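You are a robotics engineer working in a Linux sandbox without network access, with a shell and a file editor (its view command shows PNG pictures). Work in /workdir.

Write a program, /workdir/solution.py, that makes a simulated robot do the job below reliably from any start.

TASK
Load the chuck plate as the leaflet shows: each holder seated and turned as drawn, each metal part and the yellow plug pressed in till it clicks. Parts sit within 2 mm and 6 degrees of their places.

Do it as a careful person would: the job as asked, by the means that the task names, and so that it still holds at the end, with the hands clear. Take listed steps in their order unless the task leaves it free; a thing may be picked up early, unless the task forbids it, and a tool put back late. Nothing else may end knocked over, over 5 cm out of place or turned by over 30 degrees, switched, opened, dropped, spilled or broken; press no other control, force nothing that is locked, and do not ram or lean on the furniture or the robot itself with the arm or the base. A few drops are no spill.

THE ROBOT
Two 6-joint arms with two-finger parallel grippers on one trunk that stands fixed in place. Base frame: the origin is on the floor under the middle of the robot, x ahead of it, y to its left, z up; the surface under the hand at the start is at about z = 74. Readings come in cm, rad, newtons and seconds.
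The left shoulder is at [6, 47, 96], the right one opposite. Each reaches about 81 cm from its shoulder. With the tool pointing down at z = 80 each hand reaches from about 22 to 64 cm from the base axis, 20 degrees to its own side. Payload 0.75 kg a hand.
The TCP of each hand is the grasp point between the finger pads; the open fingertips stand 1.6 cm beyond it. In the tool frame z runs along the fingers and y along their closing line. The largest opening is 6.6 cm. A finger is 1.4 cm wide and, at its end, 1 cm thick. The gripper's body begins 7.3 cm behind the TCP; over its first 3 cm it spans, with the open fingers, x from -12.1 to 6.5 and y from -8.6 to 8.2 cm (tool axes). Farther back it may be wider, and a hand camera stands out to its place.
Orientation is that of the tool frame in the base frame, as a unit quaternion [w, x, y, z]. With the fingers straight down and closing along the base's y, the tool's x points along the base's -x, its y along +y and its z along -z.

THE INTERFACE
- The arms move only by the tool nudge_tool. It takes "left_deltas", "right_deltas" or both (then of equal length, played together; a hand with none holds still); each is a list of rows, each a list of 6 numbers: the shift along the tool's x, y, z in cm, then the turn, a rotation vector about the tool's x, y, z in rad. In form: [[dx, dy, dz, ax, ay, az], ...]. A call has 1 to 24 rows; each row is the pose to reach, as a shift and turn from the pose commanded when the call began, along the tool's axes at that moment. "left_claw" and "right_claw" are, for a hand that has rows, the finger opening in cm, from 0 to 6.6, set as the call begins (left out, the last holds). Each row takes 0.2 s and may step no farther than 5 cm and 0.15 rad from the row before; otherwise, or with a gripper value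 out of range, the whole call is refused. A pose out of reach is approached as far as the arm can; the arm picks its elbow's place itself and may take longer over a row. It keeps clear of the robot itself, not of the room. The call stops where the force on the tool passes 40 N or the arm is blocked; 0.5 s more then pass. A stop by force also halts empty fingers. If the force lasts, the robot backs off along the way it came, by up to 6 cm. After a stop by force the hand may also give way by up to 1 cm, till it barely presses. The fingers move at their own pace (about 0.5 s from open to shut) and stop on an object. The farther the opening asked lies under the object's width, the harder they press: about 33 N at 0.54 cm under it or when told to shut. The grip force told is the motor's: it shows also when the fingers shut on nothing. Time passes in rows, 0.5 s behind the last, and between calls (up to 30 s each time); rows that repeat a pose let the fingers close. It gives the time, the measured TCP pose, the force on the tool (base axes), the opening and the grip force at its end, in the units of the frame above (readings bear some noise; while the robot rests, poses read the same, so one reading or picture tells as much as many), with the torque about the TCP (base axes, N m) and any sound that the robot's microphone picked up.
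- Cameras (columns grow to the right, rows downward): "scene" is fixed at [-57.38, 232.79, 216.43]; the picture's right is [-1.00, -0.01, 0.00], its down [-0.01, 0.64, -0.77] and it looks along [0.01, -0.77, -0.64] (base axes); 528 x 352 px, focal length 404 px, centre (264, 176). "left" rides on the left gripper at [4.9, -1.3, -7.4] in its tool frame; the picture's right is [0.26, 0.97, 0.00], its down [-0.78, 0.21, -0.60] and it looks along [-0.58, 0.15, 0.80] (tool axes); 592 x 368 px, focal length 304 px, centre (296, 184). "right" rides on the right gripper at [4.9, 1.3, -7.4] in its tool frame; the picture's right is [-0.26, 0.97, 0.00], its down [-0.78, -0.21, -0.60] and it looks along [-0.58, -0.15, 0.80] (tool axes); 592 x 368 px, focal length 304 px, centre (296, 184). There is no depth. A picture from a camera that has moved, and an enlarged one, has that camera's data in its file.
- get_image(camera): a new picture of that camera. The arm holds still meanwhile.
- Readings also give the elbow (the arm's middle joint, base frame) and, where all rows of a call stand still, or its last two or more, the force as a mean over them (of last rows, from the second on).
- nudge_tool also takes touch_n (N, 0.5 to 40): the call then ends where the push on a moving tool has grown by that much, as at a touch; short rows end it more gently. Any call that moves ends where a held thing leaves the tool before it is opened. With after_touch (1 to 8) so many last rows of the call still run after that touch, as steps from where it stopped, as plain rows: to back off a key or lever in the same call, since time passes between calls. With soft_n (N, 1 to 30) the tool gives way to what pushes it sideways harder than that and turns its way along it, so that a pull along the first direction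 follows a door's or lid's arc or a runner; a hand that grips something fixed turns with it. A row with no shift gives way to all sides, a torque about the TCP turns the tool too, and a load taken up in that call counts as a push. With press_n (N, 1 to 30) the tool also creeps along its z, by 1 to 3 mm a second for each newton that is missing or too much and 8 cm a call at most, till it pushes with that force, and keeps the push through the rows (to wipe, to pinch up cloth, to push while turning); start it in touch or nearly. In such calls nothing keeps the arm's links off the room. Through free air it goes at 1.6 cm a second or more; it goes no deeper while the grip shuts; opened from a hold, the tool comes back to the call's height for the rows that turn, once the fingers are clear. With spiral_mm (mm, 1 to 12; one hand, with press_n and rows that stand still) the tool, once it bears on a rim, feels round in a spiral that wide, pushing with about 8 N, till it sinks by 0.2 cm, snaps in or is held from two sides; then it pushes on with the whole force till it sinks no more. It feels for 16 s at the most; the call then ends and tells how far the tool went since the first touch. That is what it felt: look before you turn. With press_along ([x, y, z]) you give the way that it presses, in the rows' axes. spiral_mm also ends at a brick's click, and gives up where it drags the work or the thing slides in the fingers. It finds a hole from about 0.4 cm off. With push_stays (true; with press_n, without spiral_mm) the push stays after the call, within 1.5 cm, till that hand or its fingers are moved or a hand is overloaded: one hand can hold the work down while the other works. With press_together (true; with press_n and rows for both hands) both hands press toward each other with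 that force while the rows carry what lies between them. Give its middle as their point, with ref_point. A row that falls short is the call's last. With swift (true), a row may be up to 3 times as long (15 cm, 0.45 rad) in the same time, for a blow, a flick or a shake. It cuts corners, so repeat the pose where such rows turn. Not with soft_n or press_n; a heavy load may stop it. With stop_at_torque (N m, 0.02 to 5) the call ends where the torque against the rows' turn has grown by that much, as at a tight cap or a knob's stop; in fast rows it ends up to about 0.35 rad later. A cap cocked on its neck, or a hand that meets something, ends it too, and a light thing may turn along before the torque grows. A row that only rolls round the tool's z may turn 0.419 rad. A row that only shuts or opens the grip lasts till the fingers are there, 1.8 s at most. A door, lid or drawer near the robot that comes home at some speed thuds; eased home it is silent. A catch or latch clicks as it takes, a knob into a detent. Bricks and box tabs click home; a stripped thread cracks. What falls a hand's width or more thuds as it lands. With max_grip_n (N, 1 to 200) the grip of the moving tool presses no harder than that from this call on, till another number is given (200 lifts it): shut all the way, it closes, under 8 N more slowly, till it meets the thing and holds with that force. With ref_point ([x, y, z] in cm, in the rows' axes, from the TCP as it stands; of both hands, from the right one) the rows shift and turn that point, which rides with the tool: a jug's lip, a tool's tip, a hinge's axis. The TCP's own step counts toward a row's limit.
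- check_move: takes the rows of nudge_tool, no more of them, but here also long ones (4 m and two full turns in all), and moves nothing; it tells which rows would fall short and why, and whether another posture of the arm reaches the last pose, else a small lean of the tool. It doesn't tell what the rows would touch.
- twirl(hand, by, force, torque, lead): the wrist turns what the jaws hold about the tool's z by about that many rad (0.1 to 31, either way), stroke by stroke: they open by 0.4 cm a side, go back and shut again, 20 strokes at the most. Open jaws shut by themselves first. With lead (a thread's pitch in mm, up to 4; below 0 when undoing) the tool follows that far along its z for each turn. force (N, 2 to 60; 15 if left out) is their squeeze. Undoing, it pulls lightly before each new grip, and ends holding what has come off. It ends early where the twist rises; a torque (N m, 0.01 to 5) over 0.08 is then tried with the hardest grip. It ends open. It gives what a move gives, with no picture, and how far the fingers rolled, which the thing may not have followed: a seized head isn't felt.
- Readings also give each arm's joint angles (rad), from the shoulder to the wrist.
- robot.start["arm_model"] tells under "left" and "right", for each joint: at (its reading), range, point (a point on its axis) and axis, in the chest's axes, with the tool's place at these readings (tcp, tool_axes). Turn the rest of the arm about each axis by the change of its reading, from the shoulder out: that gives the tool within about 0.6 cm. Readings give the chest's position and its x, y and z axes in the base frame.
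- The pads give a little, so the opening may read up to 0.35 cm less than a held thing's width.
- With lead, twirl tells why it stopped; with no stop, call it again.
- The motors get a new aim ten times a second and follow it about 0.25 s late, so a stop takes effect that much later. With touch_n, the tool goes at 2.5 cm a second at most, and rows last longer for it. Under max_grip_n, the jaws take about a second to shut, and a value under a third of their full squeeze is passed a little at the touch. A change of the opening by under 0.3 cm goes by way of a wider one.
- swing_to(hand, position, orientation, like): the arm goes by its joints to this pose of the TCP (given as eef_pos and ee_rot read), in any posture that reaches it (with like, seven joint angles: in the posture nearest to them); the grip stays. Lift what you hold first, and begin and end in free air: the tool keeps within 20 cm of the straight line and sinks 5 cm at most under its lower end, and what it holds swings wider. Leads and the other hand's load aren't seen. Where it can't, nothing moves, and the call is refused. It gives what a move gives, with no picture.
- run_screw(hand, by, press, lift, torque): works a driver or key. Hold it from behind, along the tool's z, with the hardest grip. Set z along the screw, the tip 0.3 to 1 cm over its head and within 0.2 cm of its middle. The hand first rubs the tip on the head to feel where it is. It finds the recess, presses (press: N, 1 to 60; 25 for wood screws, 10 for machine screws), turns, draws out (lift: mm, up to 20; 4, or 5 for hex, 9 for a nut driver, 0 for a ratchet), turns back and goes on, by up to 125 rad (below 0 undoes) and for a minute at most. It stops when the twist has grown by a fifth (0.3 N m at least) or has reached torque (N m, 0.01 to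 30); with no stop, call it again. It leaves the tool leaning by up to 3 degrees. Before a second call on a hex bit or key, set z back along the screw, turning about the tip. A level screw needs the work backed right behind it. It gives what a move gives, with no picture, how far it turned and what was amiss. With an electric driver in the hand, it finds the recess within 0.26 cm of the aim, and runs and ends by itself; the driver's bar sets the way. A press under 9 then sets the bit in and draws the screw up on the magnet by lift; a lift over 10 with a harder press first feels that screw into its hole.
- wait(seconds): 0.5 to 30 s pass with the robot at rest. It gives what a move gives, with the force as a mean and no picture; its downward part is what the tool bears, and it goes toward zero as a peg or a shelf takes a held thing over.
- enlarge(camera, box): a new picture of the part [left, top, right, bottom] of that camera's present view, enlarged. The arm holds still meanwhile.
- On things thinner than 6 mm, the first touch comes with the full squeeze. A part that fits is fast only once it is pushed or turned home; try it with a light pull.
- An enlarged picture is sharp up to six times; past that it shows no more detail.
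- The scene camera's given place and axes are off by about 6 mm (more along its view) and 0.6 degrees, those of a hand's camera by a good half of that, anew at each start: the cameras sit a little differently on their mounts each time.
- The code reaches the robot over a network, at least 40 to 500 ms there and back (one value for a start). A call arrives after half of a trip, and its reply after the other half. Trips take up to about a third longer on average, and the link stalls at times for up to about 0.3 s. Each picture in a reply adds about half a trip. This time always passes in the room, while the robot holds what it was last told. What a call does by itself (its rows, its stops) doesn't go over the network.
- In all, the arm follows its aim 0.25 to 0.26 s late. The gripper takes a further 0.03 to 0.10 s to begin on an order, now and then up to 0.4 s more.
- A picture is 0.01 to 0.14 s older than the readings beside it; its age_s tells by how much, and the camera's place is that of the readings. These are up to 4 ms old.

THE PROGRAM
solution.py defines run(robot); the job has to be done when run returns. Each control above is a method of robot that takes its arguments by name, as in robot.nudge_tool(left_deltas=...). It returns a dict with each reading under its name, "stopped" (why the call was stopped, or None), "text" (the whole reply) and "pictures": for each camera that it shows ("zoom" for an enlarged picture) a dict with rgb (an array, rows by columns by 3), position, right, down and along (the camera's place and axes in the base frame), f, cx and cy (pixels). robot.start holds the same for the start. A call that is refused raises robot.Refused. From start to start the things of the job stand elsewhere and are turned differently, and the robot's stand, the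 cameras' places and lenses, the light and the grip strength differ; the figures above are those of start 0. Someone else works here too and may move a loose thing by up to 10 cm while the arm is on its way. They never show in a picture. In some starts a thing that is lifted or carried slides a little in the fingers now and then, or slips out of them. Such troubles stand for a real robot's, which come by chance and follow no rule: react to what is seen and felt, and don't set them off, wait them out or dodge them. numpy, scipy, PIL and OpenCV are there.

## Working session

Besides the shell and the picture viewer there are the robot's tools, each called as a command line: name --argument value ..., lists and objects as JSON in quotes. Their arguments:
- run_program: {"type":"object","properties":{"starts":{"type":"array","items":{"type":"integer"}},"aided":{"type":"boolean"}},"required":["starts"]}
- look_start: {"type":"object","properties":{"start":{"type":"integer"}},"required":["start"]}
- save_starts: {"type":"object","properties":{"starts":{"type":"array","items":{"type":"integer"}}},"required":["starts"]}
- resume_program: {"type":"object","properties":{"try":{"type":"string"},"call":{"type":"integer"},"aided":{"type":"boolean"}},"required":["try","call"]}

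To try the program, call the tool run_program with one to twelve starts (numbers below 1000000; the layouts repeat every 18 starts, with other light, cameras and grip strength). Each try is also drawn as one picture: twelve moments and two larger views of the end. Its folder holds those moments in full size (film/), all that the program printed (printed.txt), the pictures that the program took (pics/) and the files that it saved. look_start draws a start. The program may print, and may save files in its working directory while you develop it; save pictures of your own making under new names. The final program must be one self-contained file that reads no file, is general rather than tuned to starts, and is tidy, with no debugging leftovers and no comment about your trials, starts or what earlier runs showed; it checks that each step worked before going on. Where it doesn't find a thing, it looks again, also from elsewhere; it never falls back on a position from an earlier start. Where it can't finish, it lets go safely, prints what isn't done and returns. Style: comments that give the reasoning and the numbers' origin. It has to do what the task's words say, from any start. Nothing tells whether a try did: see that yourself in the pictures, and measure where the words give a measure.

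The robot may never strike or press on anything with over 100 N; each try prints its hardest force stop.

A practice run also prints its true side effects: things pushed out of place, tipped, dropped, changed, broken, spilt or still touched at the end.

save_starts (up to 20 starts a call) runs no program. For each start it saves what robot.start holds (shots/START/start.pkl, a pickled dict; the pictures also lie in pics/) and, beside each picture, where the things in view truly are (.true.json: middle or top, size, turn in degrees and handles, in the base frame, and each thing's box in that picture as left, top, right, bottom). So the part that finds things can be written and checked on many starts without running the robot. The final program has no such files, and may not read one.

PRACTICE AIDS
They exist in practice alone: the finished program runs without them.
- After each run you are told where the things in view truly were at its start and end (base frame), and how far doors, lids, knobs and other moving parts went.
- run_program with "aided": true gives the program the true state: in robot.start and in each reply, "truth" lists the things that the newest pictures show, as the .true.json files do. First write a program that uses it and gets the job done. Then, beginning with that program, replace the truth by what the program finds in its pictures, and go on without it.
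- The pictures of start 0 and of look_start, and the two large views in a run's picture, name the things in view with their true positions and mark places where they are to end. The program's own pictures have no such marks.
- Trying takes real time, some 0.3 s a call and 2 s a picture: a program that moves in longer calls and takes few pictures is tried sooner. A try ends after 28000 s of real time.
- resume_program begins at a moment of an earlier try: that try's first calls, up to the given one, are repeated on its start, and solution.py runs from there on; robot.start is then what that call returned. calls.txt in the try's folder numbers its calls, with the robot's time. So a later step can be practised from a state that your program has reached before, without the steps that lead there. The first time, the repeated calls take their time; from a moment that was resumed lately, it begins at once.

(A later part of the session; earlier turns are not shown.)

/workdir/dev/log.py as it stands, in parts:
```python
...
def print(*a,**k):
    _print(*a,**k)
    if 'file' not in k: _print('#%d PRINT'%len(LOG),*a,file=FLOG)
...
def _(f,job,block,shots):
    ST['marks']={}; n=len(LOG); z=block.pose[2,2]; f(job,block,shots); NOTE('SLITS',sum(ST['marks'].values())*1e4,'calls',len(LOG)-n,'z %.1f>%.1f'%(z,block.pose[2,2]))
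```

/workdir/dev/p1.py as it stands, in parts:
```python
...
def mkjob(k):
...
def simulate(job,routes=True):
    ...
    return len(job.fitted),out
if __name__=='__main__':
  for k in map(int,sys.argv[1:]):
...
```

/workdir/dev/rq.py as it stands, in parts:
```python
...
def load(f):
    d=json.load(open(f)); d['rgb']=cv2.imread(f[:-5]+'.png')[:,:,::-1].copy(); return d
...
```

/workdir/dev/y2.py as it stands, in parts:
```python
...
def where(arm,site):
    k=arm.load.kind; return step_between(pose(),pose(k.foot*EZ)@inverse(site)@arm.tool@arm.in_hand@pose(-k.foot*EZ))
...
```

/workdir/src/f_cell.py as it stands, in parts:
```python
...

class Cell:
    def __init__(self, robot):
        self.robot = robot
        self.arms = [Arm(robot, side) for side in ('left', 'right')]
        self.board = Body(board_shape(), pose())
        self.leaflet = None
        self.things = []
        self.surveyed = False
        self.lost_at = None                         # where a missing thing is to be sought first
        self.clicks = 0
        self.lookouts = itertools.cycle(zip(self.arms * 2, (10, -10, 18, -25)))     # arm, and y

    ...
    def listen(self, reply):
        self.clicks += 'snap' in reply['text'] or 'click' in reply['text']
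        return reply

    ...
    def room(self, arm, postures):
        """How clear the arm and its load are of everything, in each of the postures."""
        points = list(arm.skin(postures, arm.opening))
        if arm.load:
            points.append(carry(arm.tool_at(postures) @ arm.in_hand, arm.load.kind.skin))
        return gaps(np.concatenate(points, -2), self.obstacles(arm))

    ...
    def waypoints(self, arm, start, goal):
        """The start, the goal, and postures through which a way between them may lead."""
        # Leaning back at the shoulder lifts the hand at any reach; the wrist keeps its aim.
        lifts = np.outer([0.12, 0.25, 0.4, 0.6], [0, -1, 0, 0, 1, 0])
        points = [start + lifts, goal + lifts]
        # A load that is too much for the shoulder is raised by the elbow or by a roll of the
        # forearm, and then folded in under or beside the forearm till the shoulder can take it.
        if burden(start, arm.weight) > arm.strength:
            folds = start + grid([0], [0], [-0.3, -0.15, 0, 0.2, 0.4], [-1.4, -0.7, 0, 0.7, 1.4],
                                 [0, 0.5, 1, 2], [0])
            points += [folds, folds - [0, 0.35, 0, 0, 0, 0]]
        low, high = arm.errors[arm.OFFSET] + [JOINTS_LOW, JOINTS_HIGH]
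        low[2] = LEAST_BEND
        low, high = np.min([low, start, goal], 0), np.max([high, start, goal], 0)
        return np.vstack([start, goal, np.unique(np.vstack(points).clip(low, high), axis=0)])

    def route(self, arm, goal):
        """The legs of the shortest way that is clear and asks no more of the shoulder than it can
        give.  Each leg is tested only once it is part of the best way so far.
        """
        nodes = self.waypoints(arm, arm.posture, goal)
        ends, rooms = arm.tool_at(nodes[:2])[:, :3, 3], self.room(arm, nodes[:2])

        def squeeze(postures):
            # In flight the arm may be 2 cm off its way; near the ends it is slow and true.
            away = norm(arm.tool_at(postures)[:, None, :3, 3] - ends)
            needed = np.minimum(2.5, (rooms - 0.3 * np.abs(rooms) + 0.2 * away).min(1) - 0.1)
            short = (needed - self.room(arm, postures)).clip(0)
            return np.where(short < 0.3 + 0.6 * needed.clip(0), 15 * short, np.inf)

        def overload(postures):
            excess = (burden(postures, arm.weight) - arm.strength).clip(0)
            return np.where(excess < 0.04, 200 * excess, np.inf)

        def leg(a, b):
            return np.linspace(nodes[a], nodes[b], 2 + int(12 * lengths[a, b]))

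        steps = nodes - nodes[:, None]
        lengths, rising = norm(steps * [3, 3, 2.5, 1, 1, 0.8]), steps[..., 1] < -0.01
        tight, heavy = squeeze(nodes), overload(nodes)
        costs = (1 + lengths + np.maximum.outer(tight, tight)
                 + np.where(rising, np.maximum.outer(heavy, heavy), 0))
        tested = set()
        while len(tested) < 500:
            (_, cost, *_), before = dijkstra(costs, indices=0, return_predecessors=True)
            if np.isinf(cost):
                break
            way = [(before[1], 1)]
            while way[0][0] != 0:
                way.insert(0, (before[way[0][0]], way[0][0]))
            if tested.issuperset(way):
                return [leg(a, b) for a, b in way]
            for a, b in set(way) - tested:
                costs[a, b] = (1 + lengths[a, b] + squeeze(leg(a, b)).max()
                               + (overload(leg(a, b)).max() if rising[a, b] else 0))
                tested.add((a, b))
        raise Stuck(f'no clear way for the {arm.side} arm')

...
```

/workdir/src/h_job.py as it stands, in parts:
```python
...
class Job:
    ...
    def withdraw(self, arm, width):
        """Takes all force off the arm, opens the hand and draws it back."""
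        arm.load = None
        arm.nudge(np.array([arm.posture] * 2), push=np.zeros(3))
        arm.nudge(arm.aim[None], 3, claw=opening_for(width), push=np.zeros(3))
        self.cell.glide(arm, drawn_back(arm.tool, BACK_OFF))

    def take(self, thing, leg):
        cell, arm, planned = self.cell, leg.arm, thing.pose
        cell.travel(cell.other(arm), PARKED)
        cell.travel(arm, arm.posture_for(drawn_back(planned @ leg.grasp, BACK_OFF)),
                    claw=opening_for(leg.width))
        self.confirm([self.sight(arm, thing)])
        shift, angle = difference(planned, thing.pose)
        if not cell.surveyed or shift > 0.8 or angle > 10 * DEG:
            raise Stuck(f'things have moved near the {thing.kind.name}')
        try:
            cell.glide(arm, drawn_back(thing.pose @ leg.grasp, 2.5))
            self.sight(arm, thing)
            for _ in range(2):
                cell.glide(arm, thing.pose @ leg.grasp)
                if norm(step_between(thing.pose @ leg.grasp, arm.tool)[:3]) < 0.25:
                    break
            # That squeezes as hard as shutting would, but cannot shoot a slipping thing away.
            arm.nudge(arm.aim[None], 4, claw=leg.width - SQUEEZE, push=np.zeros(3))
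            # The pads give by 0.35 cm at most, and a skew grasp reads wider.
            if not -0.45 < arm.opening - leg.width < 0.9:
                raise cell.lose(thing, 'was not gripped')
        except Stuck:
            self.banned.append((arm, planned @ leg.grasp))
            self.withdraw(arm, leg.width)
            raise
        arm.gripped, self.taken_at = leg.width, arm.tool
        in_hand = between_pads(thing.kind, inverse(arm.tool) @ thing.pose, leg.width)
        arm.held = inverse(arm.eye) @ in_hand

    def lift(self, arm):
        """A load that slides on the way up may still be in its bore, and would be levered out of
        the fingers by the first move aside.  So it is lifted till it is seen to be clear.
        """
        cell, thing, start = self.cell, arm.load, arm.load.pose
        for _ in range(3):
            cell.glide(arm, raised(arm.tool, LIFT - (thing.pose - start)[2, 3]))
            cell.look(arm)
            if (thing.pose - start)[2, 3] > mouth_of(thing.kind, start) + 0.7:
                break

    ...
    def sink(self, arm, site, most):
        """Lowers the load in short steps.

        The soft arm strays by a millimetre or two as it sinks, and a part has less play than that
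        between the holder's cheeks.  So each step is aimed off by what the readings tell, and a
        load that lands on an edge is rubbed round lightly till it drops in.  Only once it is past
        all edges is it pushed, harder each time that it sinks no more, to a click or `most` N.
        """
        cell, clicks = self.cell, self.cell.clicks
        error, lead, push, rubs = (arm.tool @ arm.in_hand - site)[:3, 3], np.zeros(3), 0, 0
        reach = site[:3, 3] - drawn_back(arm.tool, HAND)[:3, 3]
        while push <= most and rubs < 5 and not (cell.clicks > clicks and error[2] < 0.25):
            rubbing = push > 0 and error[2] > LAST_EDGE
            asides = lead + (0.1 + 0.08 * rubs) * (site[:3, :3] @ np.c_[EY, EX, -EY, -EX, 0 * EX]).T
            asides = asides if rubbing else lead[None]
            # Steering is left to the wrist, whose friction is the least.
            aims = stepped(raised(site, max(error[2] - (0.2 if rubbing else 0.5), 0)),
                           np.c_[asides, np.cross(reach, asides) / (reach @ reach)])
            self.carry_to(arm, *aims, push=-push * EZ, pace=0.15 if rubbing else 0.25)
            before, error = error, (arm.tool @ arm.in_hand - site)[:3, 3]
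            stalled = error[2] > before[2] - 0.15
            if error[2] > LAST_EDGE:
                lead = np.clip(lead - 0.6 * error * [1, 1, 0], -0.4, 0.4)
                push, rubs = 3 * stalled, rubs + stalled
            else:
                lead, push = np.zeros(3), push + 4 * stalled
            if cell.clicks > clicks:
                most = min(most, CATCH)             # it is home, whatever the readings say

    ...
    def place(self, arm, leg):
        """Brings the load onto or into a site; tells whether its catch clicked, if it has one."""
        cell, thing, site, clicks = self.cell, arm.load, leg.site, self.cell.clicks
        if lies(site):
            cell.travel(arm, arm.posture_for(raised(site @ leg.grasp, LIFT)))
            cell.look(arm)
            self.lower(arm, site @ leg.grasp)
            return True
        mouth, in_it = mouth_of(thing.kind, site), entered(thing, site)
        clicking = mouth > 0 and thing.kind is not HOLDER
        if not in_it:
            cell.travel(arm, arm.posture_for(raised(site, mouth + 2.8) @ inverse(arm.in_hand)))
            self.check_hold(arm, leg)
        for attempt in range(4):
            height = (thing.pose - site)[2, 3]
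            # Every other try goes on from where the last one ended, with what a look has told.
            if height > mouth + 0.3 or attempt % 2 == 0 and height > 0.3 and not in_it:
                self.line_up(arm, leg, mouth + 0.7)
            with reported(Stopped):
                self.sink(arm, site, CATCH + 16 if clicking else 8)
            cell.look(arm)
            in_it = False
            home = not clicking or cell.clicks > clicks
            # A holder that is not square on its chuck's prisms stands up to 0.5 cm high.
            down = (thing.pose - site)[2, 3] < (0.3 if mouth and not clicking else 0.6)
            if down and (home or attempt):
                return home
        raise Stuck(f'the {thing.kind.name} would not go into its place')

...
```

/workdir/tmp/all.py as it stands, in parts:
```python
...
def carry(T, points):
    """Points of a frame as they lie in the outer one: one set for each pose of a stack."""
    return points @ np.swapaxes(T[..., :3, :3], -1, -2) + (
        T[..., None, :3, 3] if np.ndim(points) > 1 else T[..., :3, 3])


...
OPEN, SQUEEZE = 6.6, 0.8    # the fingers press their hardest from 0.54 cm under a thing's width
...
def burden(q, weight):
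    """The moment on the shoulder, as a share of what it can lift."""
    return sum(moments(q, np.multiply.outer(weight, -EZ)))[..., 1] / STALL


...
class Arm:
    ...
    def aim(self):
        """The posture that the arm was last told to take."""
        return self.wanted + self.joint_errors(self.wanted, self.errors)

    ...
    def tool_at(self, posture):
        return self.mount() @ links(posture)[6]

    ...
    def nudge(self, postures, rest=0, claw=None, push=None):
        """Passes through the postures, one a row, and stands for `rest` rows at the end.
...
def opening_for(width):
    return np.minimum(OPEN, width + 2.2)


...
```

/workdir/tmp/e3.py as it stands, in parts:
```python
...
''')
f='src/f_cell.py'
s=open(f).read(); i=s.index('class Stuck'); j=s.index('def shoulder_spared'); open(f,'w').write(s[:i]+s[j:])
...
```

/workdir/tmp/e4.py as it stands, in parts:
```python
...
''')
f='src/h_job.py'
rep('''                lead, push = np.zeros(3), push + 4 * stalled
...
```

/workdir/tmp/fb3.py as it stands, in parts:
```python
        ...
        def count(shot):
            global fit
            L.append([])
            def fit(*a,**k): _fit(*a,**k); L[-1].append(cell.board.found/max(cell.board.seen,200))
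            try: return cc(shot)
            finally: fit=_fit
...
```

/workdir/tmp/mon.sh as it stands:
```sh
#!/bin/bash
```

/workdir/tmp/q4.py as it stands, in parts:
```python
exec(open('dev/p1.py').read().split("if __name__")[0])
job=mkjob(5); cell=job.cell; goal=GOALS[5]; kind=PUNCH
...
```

```bash
cd /workdir; grep -H "held thing left" runs/0[3-4]*/trace.txt | cut -c1-120; echo; grep -c "slid in" runs/0[3-4]*/printed.txt | grep -v ":0"; echo; grep -c "slipped" runs/0[3-4]*/printed.txt | grep -v ":0"
```

```text
runs/030_start0/trace.txt:#153   TEXT stopped in row 1 (left hand): the held thing left the tool; the commanded pose is 
runs/030_start0/trace.txt:#153 STOPPED the left arm: stopped in row 1 (left hand): the held thing left the tool; the com
runs/030_start2/trace.txt:#125   TEXT stopped in row 8 (left hand): the held thing left the tool; the commanded pose is 
runs/030_start5/trace.txt:#84   TEXT stopped in row 13 (left hand): the held thing left the tool; the commanded pose is 
runs/030_start5/trace.txt:#240   TEXT stopped in row 12 (right hand): the held thing left the tool; the commanded pose i
runs/030_start5/trace.txt:#276   TEXT stopped in row 13 (right hand): the held thing left the tool; the commanded pose i
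runs/030_start5/trace.txt:#359   TEXT stopped in row 13 (right hand): the held thing left the tool; the commanded pose i
runs/031_start25/trace.txt:#222   TEXT right hand out of reach, approached as far as the arm can: row 11 (row 11: joint 
runs/031_start26/trace.txt:#50   TEXT stopped in row 13 (left hand): the held thing left the tool; the commanded pose is
runs/032_start30/trace.txt:#211   TEXT stopped in row 5 (right hand): the held thing left the tool; the commanded pose i
runs/032_start30/trace.txt:#211 PRINT the right arm: stopped in row 5 (right hand): the held thing left the tool; the co
runs/032_start30/trace.txt:#211 TROUBLE the right arm: stopped in row 5 (right hand): the held thing left the tool; the 
runs/032_start34/trace.txt:#168   TEXT heard: thud, thud stopped in row 11 (left hand): the held thing left the tool; th
runs/032_start34/trace.txt:#259   TEXT stopped in row 12 (right hand): the held thing left the tool; the commanded pose 
runs/032_start34/trace.txt:#366   TEXT heard: thud stopped in row 9 (right hand): the held thing left the tool; the comm
runs/032_start34/trace.txt:#451   TEXT stopped in row 21 (right hand): the held thing left the tool; the commanded pose 
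runs/033_start34/trace.txt:#244   TEXT stopped in row 8 (right hand): the held thing left the tool; the commanded pose i
runs/033_start34/trace.txt:#342   TEXT stopped in row 21 (right hand): the held thing left the tool; the commanded pose 
runs/033_start34/trace.txt:#413   TEXT stopped in row 14 (right hand): the held thing left the tool; the commanded pose 
runs/033_start45/trace.txt:#87   TEXT stopped in row 11 (left hand): the held thing left the tool; the commanded pose is
runs/033_start45/trace.txt:#172   TEXT stopped in row 14 (left hand): the held thing left the tool; the commanded pose i
runs/034_start57/trace.txt:#51   TEXT stopped in row 9 (left hand): the held thing left the tool; the commanded pose is 
runs/035_start72/trace.txt:#230   TEXT stopped in row 13 (left hand): the held thing left the tool; the commanded pose i
runs/035_start82/trace.txt:#81   TEXT stopped in row 11 (right hand): the held thing left the tool; the commanded pose i
runs/037_start102/trace.txt:#215   TEXT stopped in row 7 (right hand): the held thing left the tool; the commanded pose 
runs/037_start102/trace.txt:#215 PRINT the right arm: stopped in row 7 (right hand): the held thing left the tool; the c
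runs/037_start96/trace.txt:#200   TEXT stopped in row 13 (left hand): the held thing left the tool; the commanded pose i
runs/037_start98/trace.txt:#223   TEXT stopped in row 1 (right hand): the held thing left the tool; the commanded pose i
runs/038_start107/trace.txt:#50   TEXT stopped in row 5 (left hand): the held thing left the tool; the commanded pose is
runs/038_start95/trace.txt:#79   TEXT head pan, tilt: [-0.286, 0.728] stopped in row 12 (left hand): the held thing left
runs/038_start95/trace.txt:#281   TEXT head pan, tilt: [-0.286, 0.728] heard: thud stopped in row 9 (right hand): the he
runs/038_start97/trace.txt:#284   TEXT stopped in row 12 (right hand): the held thing left the tool; the commanded pose 
runs/043_start117/trace.txt:#48   TEXT stopped in row 13 (left hand): the held thing left the tool; the commanded pose i
runs/044_start120/trace.txt:#199   TEXT stopped in row 11 (right hand): the held thing left the tool; the commanded pose
runs/044_start120/trace.txt:#199 PRINT the right arm: stopped in row 11 (right hand): the held thing left the tool; the 
runs/044_start121/trace.txt:#116   TEXT stopped in row 13 (left hand): the held thing left the tool; the commanded pose 
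runs/049_start135/trace.txt:#109   TEXT heard: thud stopped in row 13 (left hand): the held thing left the tool; the com
runs/049_start135/trace.txt:#222   TEXT heard: thud, thud stopped in row 16 (left hand): the held thing left the tool; t
runs/049_start135/trace.txt:#802   TEXT stopped in row 11 (right hand): the held thing left the tool; the commanded pose
runs/049_start137/trace.txt:#242   TEXT stopped in row 1 (right hand): the held thing left the tool; the commanded pose 

runs/034_start57/printed.txt:5
runs/034_start69/printed.txt:2
runs/035_start72/printed.txt:2
runs/035_start79/printed.txt:2
runs/036_start78/printed.txt:2
runs/036_start85/printed.txt:1
runs/037_start102/printed.txt:1
runs/037_start96/printed.txt:1
runs/037_start99/printed.txt:1
runs/038_start101/printed.txt:1
runs/038_start103/printed.txt:3
runs/038_start107/printed.txt:1
runs/038_start90/printed.txt:1
runs/038_start95/printed.txt:2
runs/038_start97/printed.txt:1
runs/039_start112/printed.txt:1
runs/039_start114/printed.txt:4
runs/043_start117/printed.txt:2
runs/044_start119/printed.txt:1
runs/044_start123/printed.txt:1
runs/044_start125/printed.txt:1
runs/045_start126/printed.txt:1
runs/045_start127/printed.txt:3
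runs/045_start130/printed.txt:3
runs/045_start132/printed.txt:2
runs/049_start133/printed.txt:1
runs/049_start135/printed.txt:1
runs/049_start137/printed.txt:1

runs/030_start0/printed.txt:1
runs/030_start2/printed.txt:1
runs/030_start5/printed.txt:4
runs/031_start25/printed.txt:1
runs/031_start26/printed.txt:1
runs/032_start30/printed.txt:1
runs/032_start34/printed.txt:4
runs/033_start34/printed.txt:3
runs/033_start45/printed.txt:2
runs/034_start57/printed.txt:1
runs/035_start72/printed.txt:1
runs/035_start82/printed.txt:1
runs/037_start96/printed.txt:1
runs/037_start98/printed.txt:1
runs/038_start107/printed.txt:2
runs/038_start95/printed.txt:2
runs/038_start97/printed.txt:1
runs/039_start114/printed.txt:1
runs/043_start117/printed.txt:1
runs/044_start121/printed.txt:1
runs/045_start126/printed.txt:2
runs/045_start130/printed.txt:2
runs/045_start132/printed.txt:1
runs/049_start133/printed.txt:1
runs/049_start134/printed.txt:4
runs/049_start135/printed.txt:6
runs/049_start136/printed.txt:4
runs/049_start137/printed.txt:3
runs/049_start139/printed.txt:2
```

```bash
cd /workdir; python - <<'E'
p='src/f_cell.py'; s=open(p).read()
def rep(a,b,n=1):
    global s
    assert s.count(a)>=1,a
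    s=s.replace(a,b) if n==0 else s.replace(a,b,n)
rep('''        self.clicks = 0
''','''        self.handled = None                         # the kind of thing that was gripped last
        self.clicked = set()                        # the kinds heard to click since their last lift
''')
rep('''        self.clicks += 'snap' in reply['text'] or 'click' in reply['text']
''','''        """A catch may take at any time, even as a part slips into its slot or is gripped there."""
        if 'snap' in reply['text'] or 'click' in reply['text']:
            self.clicked.add(self.handled)
''')
rep('''        lifts = np.outer([0.12, 0.25, 0.4, 0.6], [0, -1, 0, 0, 1, 0])
        points = [start + lifts, goal + lifts]
''','''        lifts = np.outer([0.05, 0.1, 0.16, 0.25, 0.4, 0.6], [0, -1, 0, 0, 1, 0])
        points = [posture + lifts for posture in np.linspace(start, goal, 4)]
''')
rep('''        ends, rooms = arm.tool_at(nodes[:2])[:, :3, 3], self.room(arm, nodes[:2])

        def squeeze(postures):
''','''        ends, rooms = arm.tool_at(nodes[:2])[:, :3, 3], self.room(arm, nodes[:2])

        def drop(postures):
            if not arm.load:
                return np.zeros(len(postures))
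            return carry(arm.tool_at(postures) @ arm.in_hand, arm.load.shape.corners)[..., 2].min(1)

        def hazard(postures):
''')
rep('''            return np.where(short < 0.3 + 0.6 * needed.clip(0), 15 * short, np.inf)
''','''            # A load is carried no higher than it must be, or it would bounce far if it slipped.
            high = (drop(postures) - drop(nodes[:2]).max()).clip(0)
            return np.where(short < 0.3 + 0.6 * needed.clip(0), 15 * short + 0.2 * high, np.inf)
''')
rep("squeeze(nodes)","hazard(nodes)"); rep("squeeze(leg(a, b))","hazard(leg(a, b))")
open(p,'w').write(s)

p='src/h_job.py'; s=open(p).read()
rep('''        arm.nudge(np.array([arm.posture] * 2), push=np.zeros(3))
        arm.nudge(arm.aim[None], 3, claw=opening_for(width), push=np.zeros(3))
''','''        self.cell.listen(arm.nudge(np.array([arm.posture] * 2), push=np.zeros(3)))
        self.cell.listen(arm.nudge(arm.aim[None], 3, claw=opening_for(width), push=np.zeros(3)))
''')
rep('''        cell, arm, planned = self.cell, leg.arm, thing.pose
''','''        cell, arm, planned = self.cell, leg.arm, thing.pose
        cell.handled = thing.kind
''')
rep('''            arm.nudge(arm.aim[None], 4, claw=leg.width - SQUEEZE, push=np.zeros(3))
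''','''            cell.listen(arm.nudge(arm.aim[None], 4, claw=leg.width - SQUEEZE, push=np.zeros(3)))
''')
rep('''        cell, thing, start = self.cell, arm.load, arm.load.pose
        for _ in range(3):
''','''        cell, thing, start = self.cell, arm.load, arm.load.pose
        cell.clicked.discard(thing.kind)
        for _ in range(3):
''')
rep('''        cell, clicks = self.cell, self.cell.clicks
''','''        kind, clicked = arm.load.kind, self.cell.clicked
''')
rep("not (cell.clicks > clicks and error[2] < 0.25)","not (kind in clicked and error[2] < 0.25)")
rep('''            if cell.clicks > clicks:
                most''','''            if kind in clicked:
                most''')
rep("        cell, thing, site, clicks = self.cell, arm.load, leg.site, self.cell.clicks\n","        cell, thing, site = self.cell, arm.load, leg.site\n")
rep("home = not clicking or cell.clicks > clicks","home = not clicking or thing.kind in cell.clicked")
open(p,'w').write(s)
E
grep -n "clicks" src/*.py dev/log.py
cat > tmp/q5.py <<'E'
exec(open('dev/p1.py').read().split("if __name__")[0])
import textwrap
old=open('tmp/src_bak9/f_cell.py').read(); ns=dict(globals()); exec(old[old.index('class Cell'):],ns); Old=ns['Cell']; new=Cell.route; W=Cell.waypoints
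def both(cell,arm,goal):
    out=[]
    for f,w in ((Old.route,Old.waypoints),(new,W)):
        Cell.waypoints=w; t=time.time()
        try: r=f(cell,arm,goal)
        except Stuck: r=None
        if r is None: out.append('NONE'); continue
        P=np.vstack(r)
        if arm.load:
            h=carry(arm.tool_at(P)@arm.in_hand,arm.load.shape.corners)[...,2].min(1); out.append('%d legs h%4.1f room%.1f b%.2f %.0fs'%(len(r),h.max(),cell.room(arm,P).min(),burden(P,arm.weight).max(),time.time()-t)); H.append(h.max()); 
        else: out.append('%d'%len(r))
    if arm.load: print(k,arm.load.kind.name[-4:],'%.1f>%.1f'%(h[0],h[-1]),' | '.join(out),flush=True)
    else: E.append(out)
    if r is None: raise Stuck
    return r
Cell.route=both; H=[];E=[]
for k in map(int,sys.argv[1:]): simulate(mkjob(k))
H=np.array(H).reshape(-1,2); print(H.mean(0),np.percentile(H,90,axis=0),H.max(0),collections.Counter(map(tuple,E)))
E
timeout 570 python tmp/q5.py 0 1 2 3 4 5 6 7 8 > tmp/o1.txt 2>&1 & timeout 570 python tmp/q5.py 9 10 11 12 13 14 15 16 17 > tmp/o2.txt 2>&1; wait; cat tmp/o1.txt tmp/o2.txt | awk '{h=$6; sub("h","",h); if (h+0>16 || /NONE|Counter/) print}'
```

```text
src/a_geom.py:12:line up by sight, lower by feel, press till it clicks, let go, look.  A step that fails ends its
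0 lder 6.0>8.0 3 legs h20.8 room2.2 b0.86 1s | 3 legs h18.1 room2.2 b0.86 2s
0 lock 6.0>13.6 2 legs h27.8 room2.8 b0.95 0s | 2 legs h18.3 room2.5 b0.95 1s
0 comb 6.0>13.6 2 legs h17.3 room1.8 b1.05 0s | 3 legs h13.6 room1.8 b1.05 1s
0 unch 6.0>13.6 2 legs h25.2 room2.8 b0.87 0s | 2 legs h13.6 room2.6 b0.87 0s
0 plug 6.1>8.0 2 legs h37.8 room2.2 b0.80 0s | 3 legs h21.3 room2.2 b0.80 2s
1 lder 5.0>8.0 2 legs h25.2 room2.2 b0.93 0s | 3 legs h11.4 room2.2 b0.93 1s
1 lock 5.1>2.8 3 legs h17.9 room2.2 b0.94 0s | 3 legs h11.7 room2.2 b0.94 1s
1 unch 5.8>13.6 2 legs h16.6 room2.5 b1.04 1s | 2 legs h16.6 room2.5 b1.04 1s
1 comb 6.0>13.6 2 legs h20.0 room2.8 b1.05 0s | 2 legs h13.6 room2.7 b1.05 0s
1 lock 6.0>13.6 2 legs h35.7 room2.3 b0.92 0s | 3 legs h19.6 room2.3 b0.92 1s
1 plug 5.1>8.0 2 legs h28.9 room2.2 b0.75 0s | 3 legs h21.5 room2.2 b0.75 2s
2 comb 4.6>2.8 3 legs h20.2 room1.3 b1.10 2s | 2 legs h 8.5 room1.1 b1.10 0s
2 comb 5.4>13.6 3 legs h20.4 room2.7 b1.02 1s | 4 legs h14.5 room2.5 b1.03 1s
2 lock 6.0>13.6 3 legs h34.5 room2.6 b0.97 1s | 3 legs h19.2 room2.7 b0.97 1s
2 unch 6.0>13.6 2 legs h18.9 room2.7 b0.80 0s | 2 legs h13.6 room2.6 b0.80 0s
2 plug 6.1>8.0 2 legs h35.2 room2.2 b0.62 1s | 2 legs h35.2 room2.2 b0.62 2s
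3 lder 5.0>8.0 2 legs h25.8 room2.2 b0.93 0s | 3 legs h14.7 room2.2 b0.93 1s
3 lock 6.0>13.6 2 legs h20.0 room2.7 b0.92 0s | 2 legs h13.9 room2.7 b0.92 0s
3 unch 5.0>13.6 2 legs h16.9 room2.8 b0.94 0s | 2 legs h13.6 room2.6 b0.94 0s
3 comb 6.0>13.6 2 legs h38.9 room2.6 b0.95 0s | 2 legs h21.9 room2.8 b0.95 1s
3 plug 6.1>8.0 3 legs h26.0 room2.2 b0.63 1s | 3 legs h22.2 room2.2 b0.63 2s
4 unch 4.7>13.6 2 legs h31.8 room2.5 b1.00 1s | 3 legs h13.6 room2.6 b1.00 1s
4 lock 6.0>13.6 2 legs h27.2 room2.6 b0.94 0s | 3 legs h19.7 room2.5 b0.94 1s
4 comb 6.0>13.6 2 legs h18.3 room1.4 b0.93 0s | 2 legs h18.3 room1.4 b0.93 1s
4 plug 6.0>2.8 3 legs h24.0 room2.4 b0.77 1s | 3 legs h24.0 room2.4 b0.77 3s
4 plug 6.0>8.0 3 legs h25.6 room2.2 b0.62 1s | 3 legs h27.9 room2.2 b0.62 2s
5 lder 5.0>8.0 2 legs h26.1 room2.2 b0.93 0s | 3 legs h12.3 room2.2 b0.93 1s
5 lock 5.0>2.8 3 legs h16.4 room1.2 b0.53 0s | 3 legs h11.4 room1.2 b0.53 1s
5 comb 6.0>13.6 2 legs h19.9 room2.8 b1.00 0s | 2 legs h13.6 room2.6 b1.00 0s
5 lock 6.0>13.6 3 legs h20.0 room2.7 b0.92 1s | 3 legs h22.1 room2.6 b0.92 1s
5 unch 6.0>13.6 2 legs h16.7 room2.8 b0.79 0s | 2 legs h13.6 room2.5 b0.79 0s
6 lder 6.0>7.6 2 legs h38.4 room2.8 b0.71 1s | 2 legs h16.0 room2.6 b0.71 1s
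6 comb 5.7>13.6 5 legs h18.9 room2.5 b1.16 1s | 5 legs h18.4 room2.5 b1.16 1s
6 lock 5.8>13.6 4 legs h21.2 room2.6 b1.01 3s | 4 legs h20.8 room2.7 b1.01 4s
6 unch 6.0>13.6 2 legs h25.3 room2.8 b0.91 0s | 2 legs h15.8 room2.8 b0.91 0s
6 plug 6.1>8.0 3 legs h39.6 room2.2 b0.77 1s | 3 legs h30.6 room2.2 b0.77 2s
7 lder 5.0>8.0 2 legs h25.7 room2.2 b0.93 0s | 3 legs h11.0 room2.2 b0.93 1s
7 lder 5.0>8.0 2 legs h22.7 room2.2 b1.01 0s | 2 legs h12.2 room2.2 b1.01 0s
7 lock 6.0>13.6 2 legs h19.6 room1.6 b0.93 0s | 3 legs h15.6 room1.6 b0.93 0s
7 comb 6.0>13.6 2 legs h16.7 room2.8 b0.96 0s | 2 legs h15.1 room2.8 b0.96 0s
7 unch 6.0>13.6 2 legs h18.1 room2.8 b0.90 0s | 2 legs h13.8 room2.8 b0.90 0s
7 plug 6.1>8.0 2 legs h33.6 room2.2 b0.64 0s | 3 legs h21.1 room2.2 b0.64 2s
8 lder 5.0>8.0 3 legs h24.7 room2.2 b1.00 2s | 3 legs h12.8 room2.2 b1.00 3s
8 comb 5.8>13.6 3 legs h19.2 room2.8 b1.03 0s | 3 legs h17.0 room2.6 b1.03 0s
8 lock 5.0>13.6 3 legs h20.1 room2.8 b0.93 0s | 3 legs h19.0 room2.8 b0.93 1s
8 unch 6.0>13.6 2 legs h18.6 room2.8 b0.80 0s | 2 legs h13.6 room2.6 b0.80 0s
[18.998 13.9  ] [32.552 21.383] [39.559 35.23 ] Counter({('2', '2'): 46, ('1', '1'): 29, ('3', '3'): 2})
9 lder 4.9>8.0 2 legs h18.0 room2.2 b0.90 0s | 3 legs h 9.1 room2.2 b0.90 0s
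9 lock 4.9>2.8 2 legs h19.5 room1.3 b0.95 0s | 3 legs h14.1 room1.3 b0.95 1s
9 comb 5.0>2.8 2 legs h16.2 room1.5 b0.84 0s | 3 legs h 7.7 room1.5 b0.84 0s
9 lock 6.0>13.6 2 legs h16.6 room2.6 b0.93 0s | 3 legs h14.6 room2.7 b0.93 1s
9 comb 6.0>13.6 2 legs h31.2 room2.1 b1.00 0s | 2 legs h13.6 room2.0 b1.00 1s
9 unch 6.0>13.6 2 legs h17.9 room2.8 b0.88 0s | 2 legs h13.6 room2.6 b0.88 0s
9 plug 6.1>8.0 3 legs h27.6 room2.2 b0.69 1s | 3 legs h22.8 room2.2 b0.69 2s
10 lder 5.0>8.0 2 legs h21.0 room2.2 b0.91 0s | 3 legs h12.4 room2.2 b0.91 1s
10 comb 4.6>2.8 3 legs h23.0 room1.0 b1.10 0s | 4 legs h11.6 room1.0 b1.10 1s
10 comb 5.6>13.6 2 legs h19.1 room2.8 b1.04 0s | 2 legs h19.1 room2.8 b1.04 1s
10 lock 6.0>13.6 2 legs h26.8 room2.8 b0.93 0s | 3 legs h19.1 room2.8 b0.93 1s
10 unch 6.0>13.6 2 legs h18.5 room2.8 b0.73 0s | 2 legs h14.0 room2.8 b0.73 0s
10 plug 6.1>8.0 3 legs h26.1 room2.0 b0.53 1s | 3 legs h19.7 room2.0 b0.53 2s
11 lder 5.0>8.0 2 legs h25.3 room2.2 b0.93 0s | 3 legs h12.0 room2.2 b0.93 0s
11 lder 6.0>8.0 3 legs h26.4 room2.2 b0.81 1s | 3 legs h19.8 room2.2 b0.81 2s
11 comb 6.0>13.6 2 legs h18.9 room2.7 b0.93 0s | 3 legs h14.7 room2.8 b0.93 1s
11 lock 6.0>13.6 2 legs h33.6 room2.8 b0.92 0s | 3 legs h19.0 room2.8 b0.92 1s
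12 lder 6.4>8.0 2 legs h19.6 room1.6 b0.93 0s | 2 legs h10.6 room1.6 b0.93 0s
12 comb 4.4>13.6 2 legs h24.1 room2.7 b1.07 1s | 2 legs h17.1 room2.5 b1.07 0s
12 lock 6.0>13.6 2 legs h26.6 room2.8 b0.92 0s | 3 legs h19.0 room2.7 b0.92 1s
12 unch 6.0>13.6 2 legs h17.9 room2.8 b0.90 0s | 2 legs h13.6 room2.5 b0.90 0s
12 plug 6.0>8.0 2 legs h33.5 room2.0 b0.55 1s | 3 legs h26.2 room2.0 b0.55 3s
13 lder 5.2>8.0 2 legs h17.4 room2.2 b0.84 0s | 3 legs h10.6 room2.2 b0.84 0s
13 lder 6.1>8.0 2 legs h28.2 room0.7 b0.90 0s | 2 legs h11.2 room0.7 b0.90 1s
13 lder 5.0>8.0 2 legs h19.1 room2.2 b0.94 0s | 3 legs h10.1 room2.2 b0.94 1s
13 lock 6.0>13.6 2 legs h20.1 room2.8 b0.91 0s | 2 legs h13.7 room2.8 b0.91 0s
13 unch 6.0>13.6 2 legs h23.2 room2.8 b0.68 0s | 2 legs h13.9 room2.8 b0.68 0s
13 comb 6.0>13.6 2 legs h24.3 room1.8 b0.83 1s | 2 legs h24.3 room1.8 b0.83 2s
13 plug 6.1>8.0 2 legs h24.4 room2.2 b0.61 0s | 2 legs h24.4 room2.2 b0.61 2s
14 lder 6.0>7.6 2 legs h19.2 room2.8 b0.81 0s | 3 legs h14.9 room2.8 b0.81 1s
14 lder 6.4>8.0 2 legs h21.1 room1.6 b0.88 0s | 3 legs h16.5 room1.6 b0.88 1s
14 comb 4.4>2.8 4 legs h24.6 room1.8 b1.13 1s | 4 legs h16.3 room1.6 b1.13 1s
14 lock 6.0>13.6 3 legs h26.5 room2.8 b0.91 0s | 3 legs h18.9 room2.6 b0.91 1s
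14 unch 6.0>13.6 2 legs h18.0 room2.8 b0.89 0s | 2 legs h13.6 room2.8 b0.89 0s
14 plug 5.0>8.0 2 legs h25.8 room2.2 b0.73 0s | 2 legs h25.8 room2.2 b0.73 2s
15 lock 5.0>13.6 2 legs h34.3 room2.8 b0.96 0s | 2 legs h13.6 room2.6 b0.96 0s
15 comb 6.0>13.6 2 legs h17.9 room2.7 b1.03 0s | 2 legs h15.1 room2.6 b1.03 0s
15 unch 6.0>13.6 2 legs h18.6 room2.8 b0.94 0s | 2 legs h14.2 room2.8 b0.94 0s
15 plug 6.1>8.0 3 legs h27.4 room2.1 b0.68 0s | 3 legs h24.5 room2.1 b0.68 1s
16 lder 5.0>2.8 2 legs h25.6 room1.7 b0.89 0s | 3 legs h 7.7 room1.9 b0.89 1s
16 lder 6.0>7.6 2 legs h32.3 room2.2 b0.83 0s | 3 legs h11.3 room2.2 b0.83 1s
16 lder 6.4>8.0 2 legs h21.3 room1.6 b0.92 0s | 2 legs h16.7 room1.6 b0.92 1s
16 lder 5.0>2.8 2 legs h19.0 room1.8 b0.95 0s | 2 legs h 5.4 room1.8 b0.95 0s
16 comb 6.0>13.6 2 legs h25.8 room2.3 b0.92 0s | 4 legs h14.8 room2.3 b0.92 0s
16 lock 6.0>13.6 2 legs h26.2 room1.5 b0.88 0s | 3 legs h18.8 room1.5 b0.88 1s
16 plug 6.1>8.0 3 legs h24.8 room2.2 b0.65 0s | 3 legs h18.7 room2.2 b0.65 1s
17 comb 6.0>13.6 2 legs h26.2 room2.5 b0.99 0s | 2 legs h13.6 room2.5 b0.99 0s
17 lock 6.0>13.6 2 legs h20.0 room2.6 b0.93 0s | 2 legs h19.0 room2.5 b0.93 1s
17 unch 6.0>13.6 2 legs h18.2 room2.6 b0.69 0s | 2 legs h13.6 room2.7 b0.69 0s
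[19.161 13.445] [26.947 19.252] [34.339 26.224] Counter({('2', '2'): 49, ('1', '1'): 26, ('3', '3'): 2, ('3', '2'): 1, ('2', '3'): 1})
```

```bash
cd /workdir && cat build.sh && wc -l src/*.py && ls tmp | head -50 && ps aux | grep -E "mon.sh|python" | head; free -m
```

```text
#!/bin/bash
# usage: build.sh [extra files appended]  -> solution.py
cat src/*.py "$@" > solution.py
   109 src/a_geom.py
   354 src/b_shapes.py
   317 src/c_arm.py
   215 src/d_vision.py
   244 src/e_search.py
   441 src/f_cell.py
   309 src/g_plan.py
   473 src/h_job.py
  2462 total
T.pkl
T2.pkl
a.png
all.py
b.png
c.png
d2a.txt
d2b.txt
e1.py
e2.py
e3.py
e4.py
edit1.py
edit2.py
edit3.py
edit4.py
fb3.py
fb_a.txt
fb_b.txt
final_A.py
final_B.py
force.py
found0.pkl
found1.pkl
found10.pkl
found11.pkl
found12.pkl
found13.pkl
found14.pkl
found15.pkl
found16.pkl
found17.pkl
found2.pkl
found3.pkl
found4.pkl
found5.pkl
found6.pkl
found7.pkl
found8.pkl
found9.pkl
foundbak
g_plan_old.py
k.py
log_bak6.py
mon.sh
mon.txt
o1.txt
o2.txt
p1_all.txt
pa.txt
agent    18381  0.0  0.1   5392  4216 ?        S    Dec21   0:09 /bin/bash tmp/mon.sh
agent    23361  0.0  0.0   4148  2480 ?        D    04:03   0:00 grep -E mon.sh|python
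               total        used        free      shared  buff/cache   available
Mem:            3987         379        3300          13         555        3608
Swap:              0           0           0
```

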